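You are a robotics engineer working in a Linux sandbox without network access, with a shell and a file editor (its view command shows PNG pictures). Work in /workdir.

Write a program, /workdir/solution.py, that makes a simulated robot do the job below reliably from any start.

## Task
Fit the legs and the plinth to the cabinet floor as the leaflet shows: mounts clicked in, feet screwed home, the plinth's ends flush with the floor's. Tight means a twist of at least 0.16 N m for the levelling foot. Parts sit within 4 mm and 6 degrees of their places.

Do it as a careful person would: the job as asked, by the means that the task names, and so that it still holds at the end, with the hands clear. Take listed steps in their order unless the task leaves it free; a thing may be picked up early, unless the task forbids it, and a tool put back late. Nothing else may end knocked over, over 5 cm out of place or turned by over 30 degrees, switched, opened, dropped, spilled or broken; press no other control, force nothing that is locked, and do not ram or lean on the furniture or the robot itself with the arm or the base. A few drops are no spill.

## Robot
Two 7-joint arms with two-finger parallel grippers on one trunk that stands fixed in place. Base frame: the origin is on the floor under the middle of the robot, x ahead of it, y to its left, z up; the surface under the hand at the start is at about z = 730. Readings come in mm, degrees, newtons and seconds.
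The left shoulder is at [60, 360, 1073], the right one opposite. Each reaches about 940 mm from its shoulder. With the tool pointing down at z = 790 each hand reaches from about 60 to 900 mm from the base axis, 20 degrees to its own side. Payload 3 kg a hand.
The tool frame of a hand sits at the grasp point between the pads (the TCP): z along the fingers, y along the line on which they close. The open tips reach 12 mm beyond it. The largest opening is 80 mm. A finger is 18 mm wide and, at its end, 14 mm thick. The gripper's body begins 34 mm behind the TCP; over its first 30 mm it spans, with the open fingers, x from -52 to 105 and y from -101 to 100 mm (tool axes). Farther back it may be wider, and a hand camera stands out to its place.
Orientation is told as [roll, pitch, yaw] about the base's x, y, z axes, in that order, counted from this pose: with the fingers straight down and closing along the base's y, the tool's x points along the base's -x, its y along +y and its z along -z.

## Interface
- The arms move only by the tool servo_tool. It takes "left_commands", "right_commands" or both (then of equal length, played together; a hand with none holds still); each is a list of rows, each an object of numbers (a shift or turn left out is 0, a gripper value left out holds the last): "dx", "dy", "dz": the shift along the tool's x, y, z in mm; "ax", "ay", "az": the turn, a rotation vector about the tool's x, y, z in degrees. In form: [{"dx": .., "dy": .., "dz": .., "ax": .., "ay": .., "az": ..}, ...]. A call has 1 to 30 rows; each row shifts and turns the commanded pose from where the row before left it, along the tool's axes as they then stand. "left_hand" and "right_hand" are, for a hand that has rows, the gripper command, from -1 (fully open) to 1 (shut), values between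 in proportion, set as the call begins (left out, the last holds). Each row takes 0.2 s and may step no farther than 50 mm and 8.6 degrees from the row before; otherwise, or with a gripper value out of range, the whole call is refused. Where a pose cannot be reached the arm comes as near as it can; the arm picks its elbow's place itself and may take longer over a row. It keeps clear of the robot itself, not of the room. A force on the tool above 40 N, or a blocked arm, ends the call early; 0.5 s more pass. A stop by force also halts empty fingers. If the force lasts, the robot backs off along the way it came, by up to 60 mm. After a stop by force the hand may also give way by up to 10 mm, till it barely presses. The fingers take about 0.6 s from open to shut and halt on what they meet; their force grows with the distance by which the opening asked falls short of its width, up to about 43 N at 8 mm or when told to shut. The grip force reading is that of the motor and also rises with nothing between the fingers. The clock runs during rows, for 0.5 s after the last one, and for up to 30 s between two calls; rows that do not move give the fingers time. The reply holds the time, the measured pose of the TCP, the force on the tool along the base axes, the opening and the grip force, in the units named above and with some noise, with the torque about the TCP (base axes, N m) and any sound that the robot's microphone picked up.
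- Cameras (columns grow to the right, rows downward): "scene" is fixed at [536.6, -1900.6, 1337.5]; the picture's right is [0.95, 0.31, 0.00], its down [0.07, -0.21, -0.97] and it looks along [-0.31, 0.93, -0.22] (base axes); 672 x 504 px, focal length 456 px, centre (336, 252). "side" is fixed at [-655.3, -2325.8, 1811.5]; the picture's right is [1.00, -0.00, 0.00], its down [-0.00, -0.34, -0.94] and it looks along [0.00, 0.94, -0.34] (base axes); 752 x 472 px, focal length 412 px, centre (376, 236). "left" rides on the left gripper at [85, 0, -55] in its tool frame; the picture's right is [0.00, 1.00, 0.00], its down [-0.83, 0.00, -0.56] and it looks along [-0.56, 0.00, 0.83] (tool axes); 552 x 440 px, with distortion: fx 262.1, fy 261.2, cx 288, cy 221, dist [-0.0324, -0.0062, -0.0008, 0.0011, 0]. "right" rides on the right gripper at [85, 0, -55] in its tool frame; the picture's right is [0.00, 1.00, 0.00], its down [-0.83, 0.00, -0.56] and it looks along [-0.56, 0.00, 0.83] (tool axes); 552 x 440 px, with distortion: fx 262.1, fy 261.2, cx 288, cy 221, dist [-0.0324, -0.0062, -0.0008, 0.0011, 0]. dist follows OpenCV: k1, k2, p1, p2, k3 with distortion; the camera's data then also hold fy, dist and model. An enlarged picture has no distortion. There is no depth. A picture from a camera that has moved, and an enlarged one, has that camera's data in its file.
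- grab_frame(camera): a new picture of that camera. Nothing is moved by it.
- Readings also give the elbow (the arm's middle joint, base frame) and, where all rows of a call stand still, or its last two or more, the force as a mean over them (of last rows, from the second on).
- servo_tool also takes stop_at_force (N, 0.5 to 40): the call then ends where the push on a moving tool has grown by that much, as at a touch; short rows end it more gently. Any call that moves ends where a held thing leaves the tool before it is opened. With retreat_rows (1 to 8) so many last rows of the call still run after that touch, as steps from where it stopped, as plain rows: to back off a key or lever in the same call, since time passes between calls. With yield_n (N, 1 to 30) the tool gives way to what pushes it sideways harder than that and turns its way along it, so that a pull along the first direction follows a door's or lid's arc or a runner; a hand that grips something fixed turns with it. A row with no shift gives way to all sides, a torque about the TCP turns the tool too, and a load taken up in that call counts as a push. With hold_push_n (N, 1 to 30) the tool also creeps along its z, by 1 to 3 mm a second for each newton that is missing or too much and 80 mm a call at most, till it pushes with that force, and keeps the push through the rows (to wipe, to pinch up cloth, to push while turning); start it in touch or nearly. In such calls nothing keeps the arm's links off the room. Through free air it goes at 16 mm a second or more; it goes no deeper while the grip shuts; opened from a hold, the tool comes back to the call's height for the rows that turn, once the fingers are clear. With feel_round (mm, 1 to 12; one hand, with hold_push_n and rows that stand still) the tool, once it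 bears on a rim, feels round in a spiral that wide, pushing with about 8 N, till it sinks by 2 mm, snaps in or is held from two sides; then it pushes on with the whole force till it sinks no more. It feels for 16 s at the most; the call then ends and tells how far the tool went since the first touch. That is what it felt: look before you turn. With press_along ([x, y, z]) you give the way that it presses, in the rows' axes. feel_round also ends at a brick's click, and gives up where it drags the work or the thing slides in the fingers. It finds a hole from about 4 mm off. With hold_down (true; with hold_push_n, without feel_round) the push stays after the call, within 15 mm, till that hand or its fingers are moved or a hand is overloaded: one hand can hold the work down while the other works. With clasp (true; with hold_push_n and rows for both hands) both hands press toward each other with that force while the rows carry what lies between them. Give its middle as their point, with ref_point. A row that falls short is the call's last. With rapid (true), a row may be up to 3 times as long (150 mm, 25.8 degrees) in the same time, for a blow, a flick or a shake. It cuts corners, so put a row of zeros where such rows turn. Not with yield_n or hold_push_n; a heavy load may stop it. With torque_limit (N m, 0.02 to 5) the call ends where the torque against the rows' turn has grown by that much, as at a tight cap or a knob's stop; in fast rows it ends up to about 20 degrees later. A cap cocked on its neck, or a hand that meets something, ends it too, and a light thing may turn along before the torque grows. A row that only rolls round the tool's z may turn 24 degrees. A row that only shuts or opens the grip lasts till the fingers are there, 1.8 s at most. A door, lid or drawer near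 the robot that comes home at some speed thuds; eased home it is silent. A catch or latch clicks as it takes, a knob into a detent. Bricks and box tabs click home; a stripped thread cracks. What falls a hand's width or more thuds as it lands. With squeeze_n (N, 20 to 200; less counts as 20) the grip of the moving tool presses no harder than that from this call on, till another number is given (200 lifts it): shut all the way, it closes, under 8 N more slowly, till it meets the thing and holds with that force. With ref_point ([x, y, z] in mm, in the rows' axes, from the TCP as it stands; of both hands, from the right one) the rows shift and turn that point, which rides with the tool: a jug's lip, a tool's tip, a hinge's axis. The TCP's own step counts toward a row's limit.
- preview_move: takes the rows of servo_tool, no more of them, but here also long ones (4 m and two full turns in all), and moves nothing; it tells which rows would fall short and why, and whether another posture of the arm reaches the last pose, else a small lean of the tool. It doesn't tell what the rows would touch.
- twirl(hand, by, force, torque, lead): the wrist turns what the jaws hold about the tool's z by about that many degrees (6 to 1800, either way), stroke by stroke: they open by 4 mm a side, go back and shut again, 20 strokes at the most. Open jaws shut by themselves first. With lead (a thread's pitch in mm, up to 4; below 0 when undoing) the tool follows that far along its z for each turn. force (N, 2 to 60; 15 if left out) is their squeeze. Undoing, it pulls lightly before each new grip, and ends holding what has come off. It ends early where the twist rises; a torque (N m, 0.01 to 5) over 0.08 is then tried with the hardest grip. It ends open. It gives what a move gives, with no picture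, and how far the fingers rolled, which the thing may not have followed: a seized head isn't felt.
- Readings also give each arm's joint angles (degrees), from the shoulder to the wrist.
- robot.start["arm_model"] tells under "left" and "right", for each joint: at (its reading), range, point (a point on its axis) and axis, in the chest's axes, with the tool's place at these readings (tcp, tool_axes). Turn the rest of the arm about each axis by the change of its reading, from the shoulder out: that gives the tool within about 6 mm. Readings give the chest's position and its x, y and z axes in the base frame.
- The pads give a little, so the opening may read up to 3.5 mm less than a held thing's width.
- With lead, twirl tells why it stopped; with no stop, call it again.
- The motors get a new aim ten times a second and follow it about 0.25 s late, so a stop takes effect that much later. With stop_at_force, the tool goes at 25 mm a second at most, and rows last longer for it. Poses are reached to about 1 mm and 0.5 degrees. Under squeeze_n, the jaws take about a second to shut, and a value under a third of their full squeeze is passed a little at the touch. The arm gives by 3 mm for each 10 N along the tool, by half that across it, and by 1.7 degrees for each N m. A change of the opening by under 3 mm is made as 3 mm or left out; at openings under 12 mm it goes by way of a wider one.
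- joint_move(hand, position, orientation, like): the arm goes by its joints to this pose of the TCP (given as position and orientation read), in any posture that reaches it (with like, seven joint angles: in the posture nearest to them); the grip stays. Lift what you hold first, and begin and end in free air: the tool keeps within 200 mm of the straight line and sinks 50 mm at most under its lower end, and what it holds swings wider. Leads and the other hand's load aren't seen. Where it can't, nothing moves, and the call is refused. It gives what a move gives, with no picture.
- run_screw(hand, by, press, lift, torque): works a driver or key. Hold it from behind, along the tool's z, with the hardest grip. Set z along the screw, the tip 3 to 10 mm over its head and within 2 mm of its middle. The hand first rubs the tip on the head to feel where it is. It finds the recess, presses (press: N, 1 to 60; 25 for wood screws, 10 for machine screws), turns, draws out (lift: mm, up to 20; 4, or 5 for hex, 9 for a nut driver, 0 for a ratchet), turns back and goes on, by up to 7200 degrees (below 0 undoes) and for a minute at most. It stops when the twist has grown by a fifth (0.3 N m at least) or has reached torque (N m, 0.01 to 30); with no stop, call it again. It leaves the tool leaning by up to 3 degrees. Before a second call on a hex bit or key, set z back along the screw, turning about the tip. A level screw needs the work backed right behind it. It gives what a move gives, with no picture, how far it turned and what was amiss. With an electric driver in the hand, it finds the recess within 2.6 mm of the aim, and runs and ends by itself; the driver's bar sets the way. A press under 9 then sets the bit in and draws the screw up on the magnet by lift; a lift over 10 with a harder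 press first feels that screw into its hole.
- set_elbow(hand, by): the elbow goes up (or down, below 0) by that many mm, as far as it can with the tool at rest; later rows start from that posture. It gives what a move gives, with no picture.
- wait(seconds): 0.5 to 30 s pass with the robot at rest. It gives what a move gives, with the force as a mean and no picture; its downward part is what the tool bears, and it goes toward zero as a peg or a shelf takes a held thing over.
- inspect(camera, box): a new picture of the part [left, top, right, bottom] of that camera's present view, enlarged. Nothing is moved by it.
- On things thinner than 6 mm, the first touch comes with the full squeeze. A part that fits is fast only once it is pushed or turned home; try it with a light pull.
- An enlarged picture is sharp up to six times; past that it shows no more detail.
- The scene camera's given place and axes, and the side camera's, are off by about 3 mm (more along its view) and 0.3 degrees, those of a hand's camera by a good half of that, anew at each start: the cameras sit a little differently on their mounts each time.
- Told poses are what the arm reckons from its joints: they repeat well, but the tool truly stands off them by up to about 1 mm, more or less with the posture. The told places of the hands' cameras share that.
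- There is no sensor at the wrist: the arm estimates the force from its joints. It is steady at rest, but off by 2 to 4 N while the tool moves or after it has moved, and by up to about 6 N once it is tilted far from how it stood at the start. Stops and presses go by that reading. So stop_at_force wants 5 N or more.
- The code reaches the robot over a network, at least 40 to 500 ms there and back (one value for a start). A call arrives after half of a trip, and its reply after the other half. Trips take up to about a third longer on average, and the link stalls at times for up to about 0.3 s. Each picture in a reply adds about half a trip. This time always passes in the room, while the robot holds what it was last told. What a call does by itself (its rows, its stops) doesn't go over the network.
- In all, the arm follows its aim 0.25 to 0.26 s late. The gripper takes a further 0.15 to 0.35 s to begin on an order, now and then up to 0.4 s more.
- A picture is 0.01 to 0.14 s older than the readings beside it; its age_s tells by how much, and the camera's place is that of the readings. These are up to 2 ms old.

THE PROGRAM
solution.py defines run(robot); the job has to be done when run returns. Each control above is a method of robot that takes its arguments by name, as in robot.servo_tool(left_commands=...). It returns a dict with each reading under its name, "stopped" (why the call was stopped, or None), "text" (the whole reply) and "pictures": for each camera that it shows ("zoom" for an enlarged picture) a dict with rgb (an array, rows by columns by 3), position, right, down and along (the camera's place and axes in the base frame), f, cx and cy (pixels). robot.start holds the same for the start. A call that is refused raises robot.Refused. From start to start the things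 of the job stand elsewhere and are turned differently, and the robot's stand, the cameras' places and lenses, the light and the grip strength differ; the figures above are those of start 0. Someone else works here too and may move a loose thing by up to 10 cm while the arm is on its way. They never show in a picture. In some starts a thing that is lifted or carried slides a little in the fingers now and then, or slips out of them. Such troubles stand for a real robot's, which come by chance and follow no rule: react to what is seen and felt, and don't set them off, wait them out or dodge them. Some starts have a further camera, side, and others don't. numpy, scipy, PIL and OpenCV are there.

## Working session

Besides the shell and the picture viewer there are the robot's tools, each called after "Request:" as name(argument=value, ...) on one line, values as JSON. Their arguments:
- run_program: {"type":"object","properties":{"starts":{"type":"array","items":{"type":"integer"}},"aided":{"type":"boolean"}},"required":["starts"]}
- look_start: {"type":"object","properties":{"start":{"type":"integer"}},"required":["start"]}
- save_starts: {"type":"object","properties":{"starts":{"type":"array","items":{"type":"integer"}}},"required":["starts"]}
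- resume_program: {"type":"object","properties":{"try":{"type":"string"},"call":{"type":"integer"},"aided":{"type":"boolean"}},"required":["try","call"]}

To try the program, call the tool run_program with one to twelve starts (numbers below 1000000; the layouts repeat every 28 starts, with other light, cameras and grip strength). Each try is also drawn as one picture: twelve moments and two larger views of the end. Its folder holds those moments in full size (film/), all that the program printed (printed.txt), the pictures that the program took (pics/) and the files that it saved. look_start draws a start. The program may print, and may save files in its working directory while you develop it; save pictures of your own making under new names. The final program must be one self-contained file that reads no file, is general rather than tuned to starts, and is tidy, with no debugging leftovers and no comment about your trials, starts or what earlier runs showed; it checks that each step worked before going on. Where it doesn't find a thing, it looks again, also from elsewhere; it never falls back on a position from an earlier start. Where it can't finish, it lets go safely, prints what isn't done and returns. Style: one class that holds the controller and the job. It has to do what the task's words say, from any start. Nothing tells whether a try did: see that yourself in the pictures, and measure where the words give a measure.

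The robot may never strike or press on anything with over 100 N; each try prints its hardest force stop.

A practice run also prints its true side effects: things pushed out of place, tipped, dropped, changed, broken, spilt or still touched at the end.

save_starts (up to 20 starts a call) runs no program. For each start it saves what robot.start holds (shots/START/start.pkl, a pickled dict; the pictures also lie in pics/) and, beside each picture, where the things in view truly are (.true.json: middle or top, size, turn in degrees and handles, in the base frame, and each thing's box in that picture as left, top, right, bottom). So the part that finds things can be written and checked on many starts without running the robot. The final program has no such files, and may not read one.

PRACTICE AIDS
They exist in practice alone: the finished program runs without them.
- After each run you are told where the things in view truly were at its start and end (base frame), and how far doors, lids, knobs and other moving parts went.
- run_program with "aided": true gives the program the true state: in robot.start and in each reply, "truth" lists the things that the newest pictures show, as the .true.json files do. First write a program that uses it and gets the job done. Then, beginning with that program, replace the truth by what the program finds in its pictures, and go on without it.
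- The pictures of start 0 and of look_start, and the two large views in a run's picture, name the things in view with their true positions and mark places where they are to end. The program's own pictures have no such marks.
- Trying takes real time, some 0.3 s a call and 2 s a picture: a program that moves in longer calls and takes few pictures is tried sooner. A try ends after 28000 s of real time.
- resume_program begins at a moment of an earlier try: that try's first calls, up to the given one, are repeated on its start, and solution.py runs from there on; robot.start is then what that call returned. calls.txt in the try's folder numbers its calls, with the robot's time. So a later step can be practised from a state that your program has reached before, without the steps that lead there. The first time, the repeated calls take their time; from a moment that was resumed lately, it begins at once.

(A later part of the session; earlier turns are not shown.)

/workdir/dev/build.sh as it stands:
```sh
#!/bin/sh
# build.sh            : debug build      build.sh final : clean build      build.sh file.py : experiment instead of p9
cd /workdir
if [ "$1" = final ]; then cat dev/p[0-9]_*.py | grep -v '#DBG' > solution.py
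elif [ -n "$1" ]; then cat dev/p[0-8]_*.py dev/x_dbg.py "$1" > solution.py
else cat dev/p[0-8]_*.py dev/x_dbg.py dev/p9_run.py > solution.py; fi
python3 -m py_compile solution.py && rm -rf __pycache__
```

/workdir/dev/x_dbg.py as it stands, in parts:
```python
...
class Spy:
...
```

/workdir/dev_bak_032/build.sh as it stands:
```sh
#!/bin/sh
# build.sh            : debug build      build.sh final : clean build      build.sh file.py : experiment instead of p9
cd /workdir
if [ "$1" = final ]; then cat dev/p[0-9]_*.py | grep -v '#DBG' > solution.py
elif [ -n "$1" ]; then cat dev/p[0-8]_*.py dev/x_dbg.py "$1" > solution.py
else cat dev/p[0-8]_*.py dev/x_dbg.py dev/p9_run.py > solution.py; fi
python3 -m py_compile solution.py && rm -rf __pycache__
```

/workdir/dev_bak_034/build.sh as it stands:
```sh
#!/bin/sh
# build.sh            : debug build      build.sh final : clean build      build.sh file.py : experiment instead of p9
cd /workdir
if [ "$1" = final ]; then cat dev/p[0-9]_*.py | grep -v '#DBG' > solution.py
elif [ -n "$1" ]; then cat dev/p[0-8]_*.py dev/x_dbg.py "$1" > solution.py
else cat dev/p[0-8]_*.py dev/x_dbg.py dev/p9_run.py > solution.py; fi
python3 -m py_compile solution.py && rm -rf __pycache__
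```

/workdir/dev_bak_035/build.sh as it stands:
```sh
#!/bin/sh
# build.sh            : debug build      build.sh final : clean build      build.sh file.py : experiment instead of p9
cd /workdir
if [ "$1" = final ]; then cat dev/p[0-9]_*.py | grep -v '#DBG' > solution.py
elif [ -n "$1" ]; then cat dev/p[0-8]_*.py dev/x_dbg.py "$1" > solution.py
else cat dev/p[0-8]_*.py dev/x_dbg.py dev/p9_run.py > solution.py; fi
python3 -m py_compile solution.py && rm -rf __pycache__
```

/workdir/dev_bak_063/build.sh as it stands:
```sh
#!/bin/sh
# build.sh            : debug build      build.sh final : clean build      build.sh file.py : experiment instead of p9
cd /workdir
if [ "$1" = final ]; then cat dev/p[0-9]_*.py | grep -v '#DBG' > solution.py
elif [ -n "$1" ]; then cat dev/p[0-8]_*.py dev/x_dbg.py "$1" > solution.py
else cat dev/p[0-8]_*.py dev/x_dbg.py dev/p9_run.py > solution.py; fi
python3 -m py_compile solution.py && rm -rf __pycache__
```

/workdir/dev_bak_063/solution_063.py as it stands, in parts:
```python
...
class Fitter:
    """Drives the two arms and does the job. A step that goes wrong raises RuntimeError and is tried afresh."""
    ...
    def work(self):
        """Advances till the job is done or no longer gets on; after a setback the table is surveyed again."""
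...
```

Request:
run_program(starts=[58,59,60,61,62,63,64,65,66,67,68,69])

```text
start 58: the program ran to its end; ended at 1383 s after 582 calls; force stops 0; side effects: none; picture: runs/063_start58/film.png
truly, at the start (base frame, mm): cabinet leg middle [322.0, -127.0, 769.0], turned 15.0 degrees; cabinet leg middle [854.0, -138.0, 769.0], turned 37.0 degrees; cabinet leg middle [576.0, -411.0, 769.0], turned 171.0 degrees; cabinet leg middle [800.0, -171.0, 769.0], turned -97.0 degrees; plinth clip middle [606.0, 497.0, 747.0], turned 115.0 degrees; plinth clip middle [444.0, 407.0, 747.0], turned -171.0 degrees; plinth board middle [721.0, 63.0, 778.0], turned -93.0 degrees; leg mount middle [566.0, 270.0, 748.0], turned 88.0 degrees; levelling foot middle [395.0, -255.0, 744.0], turned -70.0 degrees; leg mount middle [365.0, 145.0, 747.0], turned 90.0 degrees; levelling foot middle [378.0, 63.0, 744.0], turned 60.0 degrees; leg mount middle [332.0, 295.0, 747.0], turned -132.0 degrees; levelling foot middle [841.0, 0.0, 744.0], turned 81.0 degrees; leg mount middle [703.0, 291.0, 754.0], turned -90.0 degrees; levelling foot middle [420.0, -40.0, 744.0], turned -171.0 degrees; leg board middle [611.0, -225.0, 740.0], turned -90.0 degrees
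truly, at the end (base frame, mm): cabinet leg middle [546.0, -62.0, 798.0], turned 88.0 degrees; cabinet leg middle [546.0, 162.0, 798.0], turned 92.0 degrees; cabinet leg middle [642.0, 162.0, 798.0], turned -89.0 degrees; cabinet leg middle [641.0, -62.0, 798.0], turned -90.0 degrees; plinth clip middle [533.0, -62.0, 776.0], turned -90.0 degrees; plinth clip middle [533.0, 162.0, 776.0], turned -90.0 degrees; plinth board middle [509.0, 50.0, 804.0], turned -90.0 degrees; leg mount middle [641.0, -62.0, 763.0], turned -90.0 degrees; levelling foot middle [546.0, -62.0, 838.0], turned -58.0 degrees; leg mount middle [641.0, 162.0, 763.0], turned 90.0 degrees; levelling foot middle [642.0, 162.0, 838.0], turned 55.0 degrees; leg mount middle [546.0, 162.0, 763.0], turned -90.0 degrees; levelling foot middle [546.0, 162.0, 838.0], turned 83.0 degrees; leg mount middle [546.0, -62.0, 763.0], turned -90.0 degrees; levelling foot middle [641.0, -62.0, 838.0], turned -158.0 degrees; cabinet floor middle [586.0, 50.0, 747.0], turned -90.0 degrees
Done.

start 59: the program ran to its end; ended at 3317 s after 1639 calls; force stops 0; side effects: lg leg1 on the floor; picture: runs/063_start59/film.png
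truly, at the start (base frame, mm): cabinet leg middle [444.0, -265.0, 769.0], turned -155.0 degrees; cabinet leg middle [707.0, -507.0, 769.0], turned 142.0 degrees; cabinet leg middle [905.0, -192.0, 769.0], turned 94.0 degrees; cabinet leg middle [761.0, -365.0, 775.0], turned -90.0 degrees; plinth clip middle [476.0, 190.0, 747.0], turned -168.0 degrees; plinth clip middle [449.0, 10.0, 747.0], turned 177.0 degrees; plinth board middle [776.0, -63.0, 778.0], turned -91.0 degrees; leg mount middle [793.0, 210.0, 748.0], turned -90.0 degrees; levelling foot middle [445.0, -108.0, 744.0], turned 158.0 degrees; leg mount middle [587.0, 397.0, 747.0], turned 174.0 degrees; levelling foot middle [421.0, -413.0, 744.0], turned 110.0 degrees; leg mount middle [707.0, 414.0, 747.0], turned -10.0 degrees; levelling foot middle [575.0, -470.0, 744.0], turned -151.0 degrees; leg mount middle [896.0, -87.0, 747.0], turned 180.0 degrees; levelling foot middle [916.0, -271.0, 744.0], turned 100.0 degrees; leg board middle [661.0, -325.0, 740.0], turned -90.0 degrees
truly, at the end (base frame, mm): cabinet leg middle [418.0, -290.0, 15.0], turned 171.0 degrees; cabinet leg middle [691.0, -162.0, 798.0], turned -180.0 degrees; cabinet leg middle [691.0, 62.0, 798.0], turned 90.0 degrees; cabinet leg middle [596.0, -162.0, 798.0], turned 0.0 degrees; plinth clip middle [582.0, -162.0, 776.0], turned -90.0 degrees; plinth clip middle [582.0, 62.0, 776.0], turned -90.0 degrees; plinth board middle [775.0, -63.0, 778.0], turned -91.0 degrees; leg mount middle [691.0, -162.0, 763.0], turned 90.0 degrees; levelling foot middle [437.0, -104.0, 745.0], turned 164.0 degrees; leg mount middle [596.0, 62.0, 763.0], turned 90.0 degrees; levelling foot middle [421.0, -413.0, 744.0], turned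 110.0 degrees; leg mount middle [596.0, -162.0, 763.0], turned -90.0 degrees; levelling foot middle [575.0, -470.0, 744.0], turned -151.0 degrees; leg mount middle [691.0, 62.0, 763.0], turned 90.0 degrees; levelling foot middle [521.0, -558.0, 745.0], turned -25.0 degrees; electric cross screwdriver middle [641.0, 614.0, 889.0], turned 0.0 degrees
Setback: the hand met something: stopped in row 7 (right hand): the held thing left the tool; the commanded pose is now the measured one.
Setback: the hand met something: stopped in row 3 (right hand): the held thing left the tool; the commanded pose is now the measured one.
Setback: the hand has no room to put the mount in place.
Setback: the hand met something: stopped in row 8 (right hand): the held thing left the tool; the commanded pose is now the measured one.
Setback: the hand met something: stopped in row 10 (right hand): the held thing left the tool; the commanded pose is now the measured one.
Setback: no leg was seen.
Setback: no leg was seen.
Setback: no leg was seen.
Setback: no leg was seen.
Setback: no leg was seen.
Setback: no leg was seen.
Setback: no leg was seen.
Setback: no leg was seen.
Not done: leg, foot, foot, foot, foot, plinth

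start 60: the program ran to its end; ended at 1481 s after 691 calls; force stops 0; side effects: none; picture: runs/063_start60/film.png
truly, at the start (base frame, mm): cabinet leg middle [802.0, -275.0, 769.0], turned 165.0 degrees; cabinet leg middle [446.0, -296.0, 769.0], turned 44.0 degrees; cabinet leg middle [803.0, -134.0, 769.0], turned -175.0 degrees; cabinet leg middle [535.0, -515.0, 769.0], turned -79.0 degrees; plinth clip middle [427.0, 298.0, 747.0], turned 167.0 degrees; plinth clip middle [411.0, 146.0, 747.0], turned -109.0 degrees; plinth board middle [717.0, -71.0, 778.0], turned -92.0 degrees; leg mount middle [550.0, 329.0, 747.0], turned -46.0 degrees; levelling foot middle [409.0, -142.0, 744.0], turned 150.0 degrees; leg mount middle [662.0, 334.0, 747.0], turned -77.0 degrees; levelling foot middle [846.0, -339.0, 744.0], turned 63.0 degrees; leg mount middle [842.0, -45.0, 747.0], turned 91.0 degrees; levelling foot middle [738.0, -542.0, 744.0], turned -52.0 degrees; leg mount middle [523.0, 172.0, 747.0], turned 38.0 degrees; levelling foot middle [366.0, -279.0, 744.0], turned -6.0 degrees; cabinet floor middle [586.0, -100.0, 747.0], turned -90.0 degrees
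truly, at the end (base frame, mm): cabinet leg middle [642.0, -212.0, 798.0], turned -180.0 degrees; cabinet leg middle [546.0, 12.0, 798.0], turned 92.0 degrees; cabinet leg middle [547.0, -212.0, 798.0], turned -91.0 degrees; cabinet leg middle [642.0, 12.0, 798.0], turned 1.0 degrees; plinth clip middle [533.0, -212.0, 776.0], turned -90.0 degrees; plinth clip middle [533.0, 12.0, 776.0], turned -90.0 degrees; plinth board middle [509.0, -101.0, 804.0], turned -90.0 degrees; leg mount middle [546.0, 12.0, 763.0], turned -90.0 degrees; levelling foot middle [642.0, -212.0, 838.0], turned 158.0 degrees; leg mount middle [546.0, -212.0, 763.0], turned -90.0 degrees; levelling foot middle [546.0, 12.0, 838.0], turned 109.0 degrees; leg mount middle [642.0, -212.0, 763.0], turned 90.0 degrees; levelling foot middle [642.0, 12.0, 838.0], turned 19.0 degrees; leg mount middle [641.0, 12.0, 763.0], turned -90.0 degrees; levelling foot middle [546.0, -212.0, 838.0], turned 9.0 degrees; cabinet floor middle [586.0, -100.0, 747.0], turned -90.0 degrees
Setback: a mount isn't where it was.
Done.

start 61: the program ran to its end; ended at 1699 s after 795 calls; force stops 0; side effects: none; picture: runs/063_start61/film.png
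truly, at the start (base frame, mm): cabinet leg middle [651.0, 15.0, 775.0], turned -90.0 degrees; cabinet leg middle [592.0, -214.0, 769.0], turned -99.0 degrees; cabinet leg middle [877.0, 37.0, 769.0], turned 60.0 degrees; cabinet leg middle [913.0, 160.0, 769.0], turned -178.0 degrees; plinth clip middle [412.0, 522.0, 747.0], turned 90.0 degrees; plinth clip middle [389.0, 283.0, 747.0], turned 37.0 degrees; plinth board middle [719.0, 274.0, 778.0], turned -88.0 degrees; leg mount middle [672.0, 656.0, 747.0], turned 7.0 degrees; levelling foot middle [400.0, 203.0, 744.0], turned 86.0 degrees; leg mount middle [826.0, 227.0, 747.0], turned 55.0 degrees; levelling foot middle [462.0, 40.0, 746.0], turned 62.0 degrees; leg mount middle [593.0, 652.0, 747.0], turned 179.0 degrees; levelling foot middle [527.0, -174.0, 744.0], turned 125.0 degrees; leg mount middle [515.0, 482.0, 747.0], turned -23.0 degrees; levelling foot middle [761.0, -112.0, 746.0], turned 133.0 degrees; leg board middle [611.0, -25.0, 740.0], turned -90.0 degrees
truly, at the end (base frame, mm): cabinet leg middle [642.0, 362.0, 798.0], turned -89.0 degrees; cabinet leg middle [641.0, 138.0, 798.0], turned 0.0 degrees; cabinet leg middle [547.0, 138.0, 798.0], turned 1.0 degrees; cabinet leg middle [547.0, 362.0, 798.0], turned 178.0 degrees; plinth clip middle [533.0, 138.0, 776.0], turned -90.0 degrees; plinth clip middle [533.0, 362.0, 776.0], turned -90.0 degrees; plinth board middle [509.0, 250.0, 804.0], turned -90.0 degrees; leg mount middle [642.0, 362.0, 763.0], turned 90.0 degrees; levelling foot middle [642.0, 362.0, 838.0], turned 83.0 degrees; leg mount middle [547.0, 362.0, 763.0], turned 90.0 degrees; levelling foot middle [547.0, 138.0, 838.0], turned -167.0 degrees; leg mount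 middle [547.0, 138.0, 763.0], turned -90.0 degrees; levelling foot middle [641.0, 138.0, 838.0], turned 152.0 degrees; leg mount middle [642.0, 138.0, 763.0], turned 90.0 degrees; levelling foot middle [547.0, 362.0, 838.0], turned 76.0 degrees; cabinet floor middle [587.0, 250.0, 747.0], turned -90.0 degrees
Setback: a mount isn't where it was.
Setback: the hand met something: stopped in row 5 (left hand): the held thing left the tool; the commanded pose is now the measured one.
Setback: the hand met something: stopped in row 5 (left hand): the held thing left the tool; the commanded pose is now the measured one.
Done.

start 62: the program ran to its end; ended at 1459 s after 580 calls; force stops 0; side effects: none; picture: runs/063_start62/film.png
truly, at the start (base frame, mm): cabinet leg middle [595.0, -454.0, 769.0], turned 97.0 degrees; cabinet leg middle [699.0, -481.0, 769.0], turned -108.0 degrees; cabinet leg middle [459.0, -155.0, 769.0], turned -5.0 degrees; cabinet leg middle [856.0, -152.0, 769.0], turned -169.0 degrees; plinth clip middle [566.0, 311.0, 747.0], turned -80.0 degrees; plinth clip middle [466.0, 100.0, 747.0], turned 51.0 degrees; plinth board middle [775.0, -76.0, 778.0], turned -94.0 degrees; leg mount middle [389.0, 214.0, 747.0], turned -76.0 degrees; levelling foot middle [448.0, 6.0, 744.0], turned 91.0 degrees; leg mount middle [570.0, 184.0, 747.0], turned -110.0 degrees; levelling foot middle [873.0, -302.0, 744.0], turned 120.0 degrees; leg mount middle [466.0, 307.0, 747.0], turned 121.0 degrees; levelling foot middle [392.0, -378.0, 744.0], turned -34.0 degrees; leg mount middle [736.0, 402.0, 747.0], turned 99.0 degrees; levelling foot middle [416.0, -228.0, 744.0], turned -60.0 degrees; cabinet floor middle [636.0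, -50.0, 747.0], turned -90.0 degrees
truly, at the end (base frame, mm): cabinet leg middle [596.0, -162.0, 798.0], turned -179.0 degrees; cabinet leg middle [691.0, 61.0, 798.0], turned 1.0 degrees; cabinet leg middle [691.0, -163.0, 798.0], turned 1.0 degrees; cabinet leg middle [597.0, 61.0, 798.0], turned -89.0 degrees; plinth clip middle [583.0, 62.0, 776.0], turned -90.0 degrees; plinth clip middle [583.0, -162.0, 776.0], turned -90.0 degrees; plinth board middle [559.0, -51.0, 804.0], turned -90.0 degrees; leg mount middle [692.0, 62.0, 763.0], turned -90.0 degrees; levelling foot middle [691.0, -163.0, 838.0], turned 84.0 degrees; leg mount middle [691.0, -162.0, 763.0], turned 90.0 degrees; levelling foot middle [691.0, 61.0, 838.0], turned 130.0 degrees; leg mount middle [597.0, 62.0, 763.0], turned 90.0 degrees; levelling foot middle [597.0, 61.0, 838.0], turned 7.0 degrees; leg mount middle [596.0, -162.0, 763.0], turned 90.0 degrees; levelling foot middle [596.0, -162.0, 838.0], turned -60.0 degrees; cabinet floor middle [636.0, -50.0, 747.0], turned -90.0 degrees
Done.

start 63: the program ran to its end; ended at 2114 s after 931 calls; force stops 0; side effects: none; picture: runs/063_start63/film.png
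truly, at the start (base frame, mm): cabinet leg middle [891.0, -271.0, 769.0], turned 103.0 degrees; cabinet leg middle [406.0, -190.0, 769.0], turned 179.0 degrees; cabinet leg middle [467.0, -188.0, 769.0], turned -4.0 degrees; cabinet leg middle [841.0, -313.0, 769.0], turned 1.0 degrees; plinth clip middle [434.0, 243.0, 747.0], turned 29.0 degrees; plinth clip middle [522.0, 194.0, 747.0], turned -68.0 degrees; plinth board middle [727.0, -58.0, 778.0], turned -96.0 degrees; leg mount middle [709.0, 418.0, 747.0], turned 177.0 degrees; levelling foot middle [699.0, -469.0, 744.0], turned -54.0 degrees; leg mount middle [621.0, 382.0, 747.0], turned 140.0 degrees; levelling foot middle [886.0, -124.0, 744.0], turned -81.0 degrees; levelling foot middle [560.0, -462.0, 744.0], turned -23.0 degrees; leg board middle [611.0, -325.0, 740.0], turned -90.0 degrees; mount board middle [661.0, 235.0, 739.0], turned -90.0 degrees; cabinet floor middle [586.0, -50.0, 747.0], turned -90.0 degrees; leg leaflet middle [892.0, 300.0, 863.0], turned -90.0 degrees
truly, at the end (base frame, mm): cabinet leg middle [547.0, 62.0, 798.0], turned 179.0 degrees; cabinet leg middle [546.0, -162.0, 798.0], turned -90.0 degrees; cabinet leg middle [641.0, -162.0, 798.0], turned 1.0 degrees; cabinet leg middle [641.0, 62.0, 798.0], turned 0.0 degrees; plinth clip middle [533.0, -162.0, 776.0], turned -89.0 degrees; plinth clip middle [533.0, 62.0, 776.0], turned -90.0 degrees; plinth board middle [509.0, -51.0, 805.0], turned -90.0 degrees; leg mount middle [642.0, 62.0, 763.0], turned -90.0 degrees; levelling foot middle [546.0, -162.0, 838.0], turned 107.0 degrees; leg mount middle [547.0, 62.0, 763.0], turned 90.0 degrees; levelling foot middle [641.0, 62.0, 838.0], turned -8.0 degrees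; leg mount middle [641.0, -162.0, 763.0], turned 90.0 degrees; levelling foot middle [547.0, 62.0, 838.0], turned -92.0 degrees; leg mount middle [546.0, -162.0, 763.0], turned 91.0 degrees; levelling foot middle [641.0, -162.0, 838.0], turned 28.0 degrees; cabinet floor middle [586.0, -50.0, 747.0], turned -90.0 degrees
truly, parts that move: way bar (green end pushed in: it drives in; red: o slides from -5 (shut) to 5 (open) mm: 5 at the start, 5 to 5 on the way, 5 at the end
Setback: the hand has no room to put the mount in place.
Setback: a mount isn't where it was.
Setback: the hand has no room to put the mount in place.
Setback: the hand has no room to put the clip in place.
Done.

start 64: the program ran to its end; ended at 1323 s after 601 calls; force stops 0; side effects: none; picture: runs/063_start64/film.png
truly, at the start (base frame, mm): cabinet leg middle [410.0, -221.0, 769.0], turned 95.0 degrees; cabinet leg middle [644.0, -330.0, 769.0], turned 116.0 degrees; cabinet leg middle [725.0, -329.0, 769.0], turned 15.0 degrees; cabinet leg middle [497.0, -187.0, 769.0], turned -17.0 degrees; plinth clip middle [559.0, 503.0, 747.0], turned 119.0 degrees; plinth clip middle [442.0, 319.0, 747.0], turned -6.0 degrees; plinth board middle [762.0, 111.0, 778.0], turned -90.0 degrees; leg mount middle [574.0, 299.0, 747.0], turned -57.0 degrees; levelling foot middle [354.0, -22.0, 744.0], turned 152.0 degrees; leg mount middle [372.0, 293.0, 747.0], turned 174.0 degrees; levelling foot middle [883.0, 40.0, 744.0], turned 7.0 degrees; leg mount middle [725.0, 533.0, 747.0], turned -107.0 degrees; levelling foot middle [431.0, 131.0, 744.0], turned -79.0 degrees; leg mount middle [768.0, 333.0, 754.0], turned -84.0 degrees; levelling foot middle [878.0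, -108.0, 744.0], turned -38.0 degrees; leg board middle [661.0, -175.0, 740.0], turned -90.0 degrees
truly, at the end (base frame, mm): cabinet leg middle [596.0, 212.0, 798.0], turned -89.0 degrees; cabinet leg middle [597.0, -12.0, 798.0], turned -179.0 degrees; cabinet leg middle [692.0, 212.0, 798.0], turned 90.0 degrees; cabinet leg middle [692.0, -12.0, 798.0], turned 0.0 degrees; plinth clip middle [583.0, -12.0, 776.0], turned -90.0 degrees; plinth clip middle [583.0, 212.0, 776.0], turned -90.0 degrees; plinth board middle [559.0, 99.0, 804.0], turned -90.0 degrees; leg mount middle [596.0, -12.0, 763.0], turned -90.0 degrees; levelling foot middle [692.0, -12.0, 838.0], turned 156.0 degrees; leg mount middle [691.0, -12.0, 763.0], turned 90.0 degrees; levelling foot middle [596.0, 212.0, 838.0], turned 12.0 degrees; leg mount middle [692.0, 212.0, 763.0], turned -90.0 degrees; levelling foot middle [692.0, 212.0, 838.0], turned -88.0 degrees; leg mount middle [597.0, 212.0, 763.0], turned -90.0 degrees; levelling foot middle [597.0, -12.0, 838.0], turned 75.0 degrees; cabinet floor middle [637.0, 100.0, 747.0], turned -90.0 degrees
Done.

start 65: the program ran to its end; ended at 1416 s after 648 calls; force stops 0; side effects: none; picture: runs/063_start65/film.png
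truly, at the start (base frame, mm): cabinet leg middle [387.0, -123.0, 769.0], turned -6.0 degrees; cabinet leg middle [686.0, -449.0, 769.0], turned 85.0 degrees; cabinet leg middle [515.0, -435.0, 769.0], turned -114.0 degrees; cabinet leg middle [665.0, -233.0, 769.0], turned -51.0 degrees; plinth clip middle [442.0, 100.0, 747.0], turned 47.0 degrees; plinth clip middle [416.0, 3.0, 747.0], turned 156.0 degrees; plinth board middle [736.0, -21.0, 778.0], turned -84.0 degrees; leg mount middle [350.0, 146.0, 747.0], turned -80.0 degrees; levelling foot middle [335.0, -218.0, 744.0], turned -93.0 degrees; leg mount middle [727.0, 367.0, 747.0], turned 92.0 degrees; levelling foot middle [511.0, -284.0, 751.0], turned 31.0 degrees; leg mount middle [465.0, 282.0, 747.0], turned 11.0 degrees; levelling foot middle [386.0, -446.0, 744.0], turned 46.0 degrees; leg mount middle [528.0, 386.0, 747.0], turned -59.0 degrees; levelling foot middle [810.0, -410.0, 744.0], turned 160.0 degrees; leg board middle [611.0, -325.0, 740.0], turned -90.0 degrees
truly, at the end (base frame, mm): cabinet leg middle [547.0, 62.0, 798.0], turned 2.0 degrees; cabinet leg middle [641.0, -163.0, 798.0], turned -180.0 degrees; cabinet leg middle [547.0, -162.0, 798.0], turned -179.0 degrees; cabinet leg middle [641.0, 62.0, 798.0], turned -89.0 degrees; plinth clip middle [533.0, -162.0, 776.0], turned -90.0 degrees; plinth clip middle [533.0, 62.0, 776.0], turned -90.0 degrees; plinth board middle [509.0, -51.0, 804.0], turned -90.0 degrees; leg mount middle [546.0, -162.0, 763.0], turned -90.0 degrees; levelling foot middle [641.0, 62.0, 838.0], turned -20.0 degrees; leg mount middle [546.0, 62.0, 763.0], turned 91.0 degrees; levelling foot middle [547.0, 62.0, 838.0], turned 32.0 degrees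; leg mount middle [641.0, -162.0, 763.0], turned 90.0 degrees; levelling foot middle [547.0, -162.0, 838.0], turned 98.0 degrees; leg mount middle [642.0, 62.0, 763.0], turned -89.0 degrees; levelling foot middle [641.0, -163.0, 838.0], turned -165.0 degrees; cabinet floor middle [586.0, -50.0, 747.0], turned -90.0 degrees
Done.

start 66: the program ran to its end; ended at 1633 s after 701 calls; force stops 0; side effects: none; picture: runs/063_start66/film.png
truly, at the start (base frame, mm): cabinet leg middle [821.0, -9.0, 769.0], turned 105.0 degrees; cabinet leg middle [426.0, -39.0, 769.0], turned 147.0 degrees; cabinet leg middle [828.0, -74.0, 769.0], turned 91.0 degrees; cabinet leg middle [782.0, -281.0, 769.0], turned -89.0 degrees; plinth clip middle [506.0, 391.0, 747.0], turned -58.0 degrees; plinth clip middle [402.0, 196.0, 747.0], turned 137.0 degrees; plinth board middle [716.0, 35.0, 778.0], turned -90.0 degrees; leg mount middle [615.0, 489.0, 747.0], turned -173.0 degrees; levelling foot middle [800.0, -153.0, 744.0], turned 174.0 degrees; leg mount middle [616.0, 279.0, 754.0], turned -99.0 degrees; levelling foot middle [771.0, -365.0, 744.0], turned 168.0 degrees; leg mount middle [713.0, 463.0, 747.0], turned 112.0 degrees; levelling foot middle [584.0, -389.0, 744.0], turned 123.0 degrees; leg mount middle [847.0, 82.0, 747.0], turned 118.0 degrees; levelling foot middle [401.0, -243.0, 744.0], turned 95.0 degrees; cabinet floor middle [586.0, 50.0, 747.0], turned -90.0 degrees
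truly, at the end (base frame, mm): cabinet leg middle [546.0, 162.0, 798.0], turned -180.0 degrees; cabinet leg middle [641.0, -62.0, 798.0], turned -180.0 degrees; cabinet leg middle [546.0, -62.0, 798.0], turned -179.0 degrees; cabinet leg middle [642.0, 162.0, 798.0], turned 0.0 degrees; plinth clip middle [533.0, -62.0, 776.0], turned -90.0 degrees; plinth clip middle [533.0, 162.0, 776.0], turned -90.0 degrees; plinth board middle [509.0, 52.0, 804.0], turned -90.0 degrees; leg mount middle [641.0, -62.0, 763.0], turned -91.0 degrees; levelling foot middle [546.0, -62.0, 838.0], turned -170.0 degrees; leg mount middle [641.0, 162.0, 763.0], turned -91.0 degrees; levelling foot middle [641.0, -62.0, 838.0], turned -175.0 degrees; leg mount middle [546.0, 162.0, 763.0], turned -90.0 degrees; levelling foot middle [642.0, 162.0, 838.0], turned 164.0 degrees; leg mount middle [546.0, -62.0, 763.0], turned 90.0 degrees; levelling foot middle [546.0, 162.0, 838.0], turned 145.0 degrees; cabinet floor middle [586.0, 50.0, 747.0], turned -90.0 degrees
Setback: the hand met something: stopped in row 10 (left hand): the held thing left the tool; the commanded pose is now the measured one.
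Done.

start 67: the program ran to its end; ended at 1979 s after 987 calls; force stops 0; side effects: none; picture: runs/063_start67/film.png
truly, at the start (base frame, mm): cabinet leg middle [782.0, -443.0, 769.0], turned -28.0 degrees; cabinet leg middle [369.0, -227.0, 769.0], turned 16.0 degrees; cabinet leg middle [432.0, -121.0, 769.0], turned -119.0 degrees; cabinet leg middle [889.0, -284.0, 769.0], turned -149.0 degrees; plinth clip middle [495.0, 366.0, 747.0], turned 61.0 degrees; plinth clip middle [446.0, 252.0, 747.0], turned 59.0 degrees; plinth board middle [714.0, 23.0, 778.0], turned -90.0 degrees; leg mount middle [607.0, 444.0, 747.0], turned 109.0 degrees; levelling foot middle [393.0, 40.0, 744.0], turned 52.0 degrees; leg mount middle [536.0, 241.0, 747.0], turned -152.0 degrees; levelling foot middle [551.0, -423.0, 744.0], turned 94.0 degrees; leg mount middle [729.0, 328.0, 754.0], turned -90.0 degrees; levelling foot middle [694.0, -393.0, 744.0], turned 168.0 degrees; leg mount middle [310.0, 227.0, 747.0], turned 116.0 degrees; levelling foot middle [870.0, -39.0, 744.0], turned -117.0 degrees; cabinet floor middle [586.0, 0.0, 747.0], turned -90.0 degrees
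truly, at the end (base frame, mm): cabinet leg middle [641.0, -112.0, 798.0], turned 1.0 degrees; cabinet leg middle [546.0, -112.0, 798.0], turned 1.0 degrees; cabinet leg middle [642.0, 112.0, 798.0], turned -89.0 degrees; cabinet leg middle [546.0, 112.0, 798.0], turned -89.0 degrees; plinth clip middle [533.0, -112.0, 776.0], turned -89.0 degrees; plinth clip middle [533.0, 112.0, 776.0], turned -90.0 degrees; plinth board middle [509.0, -2.0, 804.0], turned -90.0 degrees; levelling foot middle [546.0, -112.0, 838.0], turned 60.0 degrees; leg mount middle [641.0, -112.0, 763.0], turned 90.0 degrees; levelling foot middle [641.0, -112.0, 838.0], turned 140.0 degrees; leg mount middle [642.0, 112.0, 763.0], turned -90.0 degrees; levelling foot middle [642.0, 112.0, 838.0], turned 167.0 degrees; leg mount middle [546.0, -112.0, 763.0], turned 91.0 degrees; levelling foot middle [546.0, 112.0, 838.0], turned -114.0 degrees; cabinet floor middle [586.0, 0.0, 747.0], turned -90.0 degrees
Setback: the plinth didn't go into its clips.
Setback: the plinth didn't go into its clips.
Done.

start 68: the program ran to its end; ended at 1464 s after 668 calls; force stops 0; side effects: none; picture: runs/063_start68/film.png
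truly, at the start (base frame, mm): cabinet leg middle [779.0, -266.0, 769.0], turned 180.0 degrees; cabinet leg middle [356.0, -301.0, 769.0], turned -179.0 degrees; cabinet leg middle [711.0, -285.0, 775.0], turned -90.0 degrees; cabinet leg middle [802.0, -96.0, 769.0], turned -90.0 degrees; plinth clip middle [510.0, 240.0, 747.0], turned 22.0 degrees; plinth clip middle [297.0, 269.0, 747.0], turned -19.0 degrees; plinth board middle [726.0, -74.0, 778.0], turned -89.0 degrees; leg mount middle [350.0, 8.0, 747.0], turned -127.0 degrees; levelling foot middle [850.0, -288.0, 744.0], turned -128.0 degrees; leg mount middle [836.0, -23.0, 747.0], turned 134.0 degrees; levelling foot middle [581.0, -461.0, 744.0], turned 85.0 degrees; leg mount middle [519.0, 328.0, 747.0], turned -166.0 degrees; levelling foot middle [356.0, -95.0, 744.0], turned -17.0 degrees; leg mount middle [428.0, 119.0, 747.0], turned -117.0 degrees; levelling foot middle [912.0, -131.0, 744.0], turned 116.0 degrees; cabinet floor middle [586.0, -50.0, 747.0], turned -90.0 degrees
truly, at the end (base frame, mm): cabinet leg middle [641.0, -163.0, 798.0], turned -90.0 degrees; cabinet leg middle [546.0, 62.0, 798.0], turned 178.0 degrees; cabinet leg middle [642.0, 62.0, 798.0], turned -89.0 degrees; cabinet leg middle [546.0, -162.0, 798.0], turned 1.0 degrees; plinth clip middle [533.0, -162.0, 776.0], turned -90.0 degrees; plinth clip middle [533.0, 62.0, 776.0], turned -90.0 degrees; plinth board middle [510.0, -50.0, 804.0], turned -90.0 degrees; leg mount middle [642.0, 62.0, 763.0], turned 90.0 degrees; levelling foot middle [546.0, 62.0, 838.0], turned -89.0 degrees; leg mount middle [546.0, -162.0, 763.0], turned -90.0 degrees; levelling foot middle [641.0, -163.0, 838.0], turned 130.0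 degrees; leg mount middle [547.0, 62.0, 763.0], turned -90.0 degrees; levelling foot middle [546.0, -162.0, 838.0], turned -14.0 degrees; leg mount middle [641.0, -162.0, 763.0], turned 90.0 degrees; levelling foot middle [642.0, 62.0, 838.0], turned 104.0 degrees; cabinet floor middle [586.0, -50.0, 747.0], turned -90.0 degrees
Setback: the mount isn't between the fingers.
Done.

start 69: the program ran to its end; ended at 1525 s after 741 calls; force stops 0; side effects: none; picture: runs/063_start69/film.png
truly, at the start (base frame, mm): cabinet leg middle [567.0, -457.0, 769.0], turned 130.0 degrees; cabinet leg middle [861.0, -318.0, 769.0], turned -79.0 degrees; cabinet leg middle [844.0, -171.0, 769.0], turned 115.0 degrees; cabinet leg middle [363.0, -192.0, 769.0], turned 93.0 degrees; plinth clip middle [431.0, 173.0, 747.0], turned -125.0 degrees; plinth clip middle [413.0, -63.0, 747.0], turned -2.0 degrees; plinth board middle [726.0, -83.0, 778.0], turned -85.0 degrees; leg mount middle [418.0, 38.0, 747.0], turned 123.0 degrees; levelling foot middle [390.0, -328.0, 744.0], turned 18.0 degrees; leg mount middle [396.0, 282.0, 747.0], turned 86.0 degrees; levelling foot middle [423.0, -165.0, 744.0], turned -107.0 degrees; leg mount middle [434.0, 387.0, 747.0], turned 65.0 degrees; levelling foot middle [817.0, -245.0, 744.0], turned 104.0 degrees; leg mount middle [713.0, 183.0, 754.0], turned -96.0 degrees; levelling foot middle [721.0, -473.0, 744.0], turned 42.0 degrees; mount board middle [675.0, 231.0, 739.0], turned -96.0 degrees
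truly, at the end (base frame, mm): cabinet leg middle [642.0, -162.0, 798.0], turned -179.0 degrees; cabinet leg middle [642.0, 62.0, 798.0], turned 0.0 degrees; cabinet leg middle [547.0, -162.0, 798.0], turned 178.0 degrees; cabinet leg middle [546.0, 62.0, 798.0], turned 91.0 degrees; plinth clip middle [533.0, 62.0, 776.0], turned -90.0 degrees; plinth clip middle [533.0, -162.0, 776.0], turned -90.0 degrees; plinth board middle [509.0, -49.0, 804.0], turned -90.0 degrees; leg mount middle [546.0, -162.0, 763.0], turned 90.0 degrees; levelling foot middle [546.0, 62.0, 838.0], turned 68.0 degrees; leg mount middle [546.0, 62.0, 763.0], turned 90.0 degrees; levelling foot middle [642.0, 62.0, 838.0], turned -100.0 degrees; leg mount middle [641.0, -162.0, 763.0], turned -90.0 degrees; levelling foot middle [547.0, -162.0, 838.0], turned 89.0 degrees; leg mount middle [642.0, 62.0, 763.0], turned -90.0 degrees; levelling foot middle [642.0, -162.0, 838.0], turned 85.0 degrees; cabinet floor middle [586.0, -50.0, 747.0], turned -90.0 degrees
truly, parts that move: way bar (green end pushed in: it drives in; red: o slides from -5 (shut) to 5 (open) mm: 5 at the start, 5 to 5 on the way, 5 at the end
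Setback: the hand met something: stopped in row 7 (left hand): the held thing left the tool; the commanded pose is now the measured one.
Setback: a clip isn't where it was.
Setback: the arm fell short.
Done.
```

```bash
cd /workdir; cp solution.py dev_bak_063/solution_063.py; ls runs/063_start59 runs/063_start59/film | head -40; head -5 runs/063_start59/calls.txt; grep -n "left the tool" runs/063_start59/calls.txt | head
```

```text
runs/063_start59:
calls.txt
film
film.png
pics
printed.txt
solution.py

runs/063_start59/film:
00_0s.png
01_81s.png
02_177s.png
03_283s.png
04_449s.png
05_865s.png
06_1072s.png
07_1474s.png
08_1819s.png
09_2244s.png
10_3073s.png
11_3317s.png
1 1.4 s servo_tool
2 2.3 s servo_tool
3 2.5 s preview_move
4 5.6 s servo_tool
5 7.3 s joint_move
```

View /workdir/runs/063_start59/film.png

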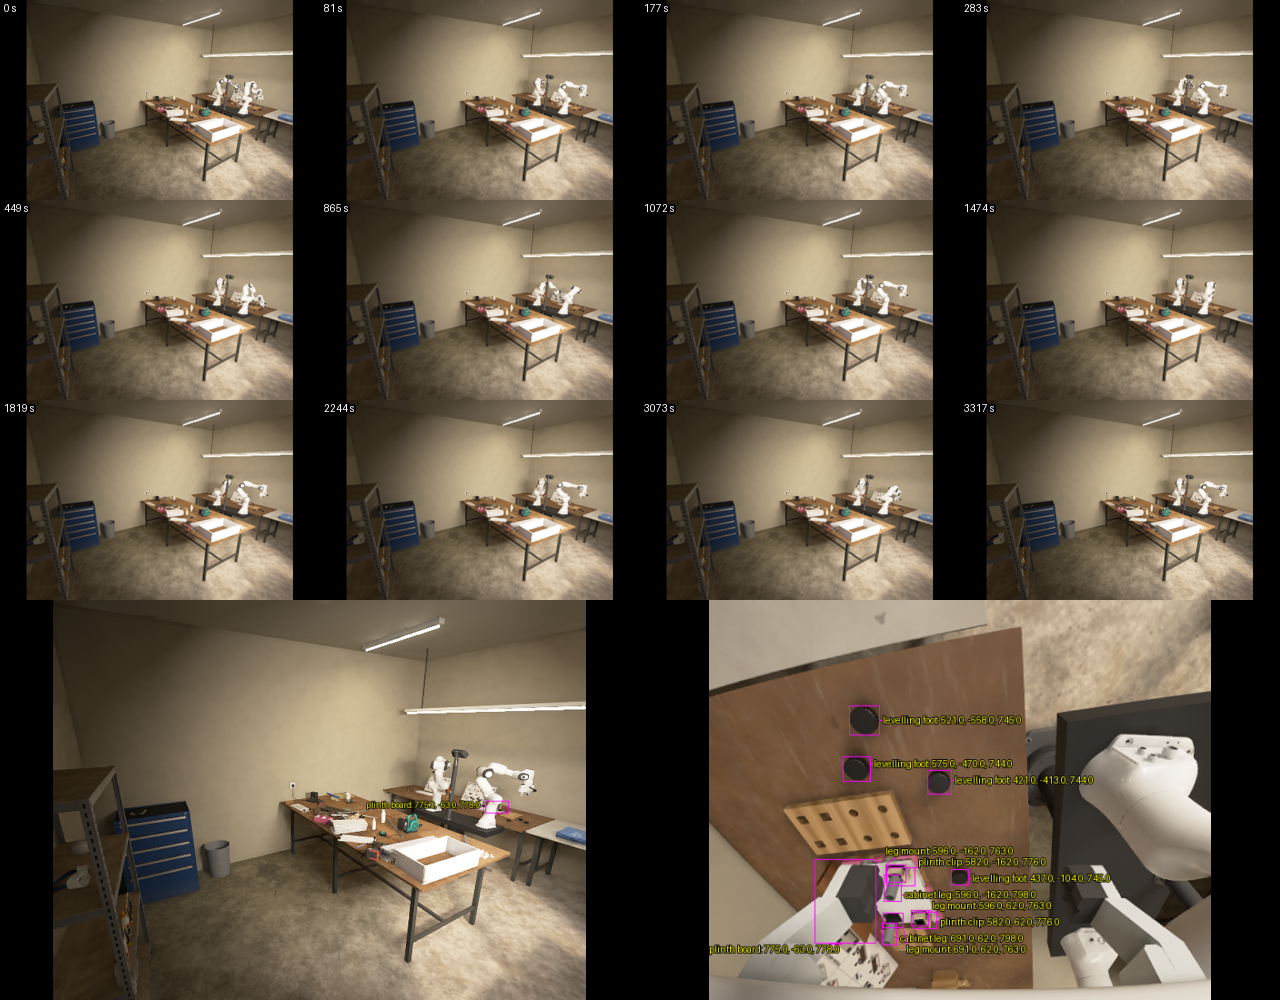

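```bash
cd /workdir; cat > dev/e_spy.py <<'E'
def run(robot):
    Fitter(Spy(robot)).work()
E
dev/build.sh dev/e_spy.py && echo built
```

```text
built
```

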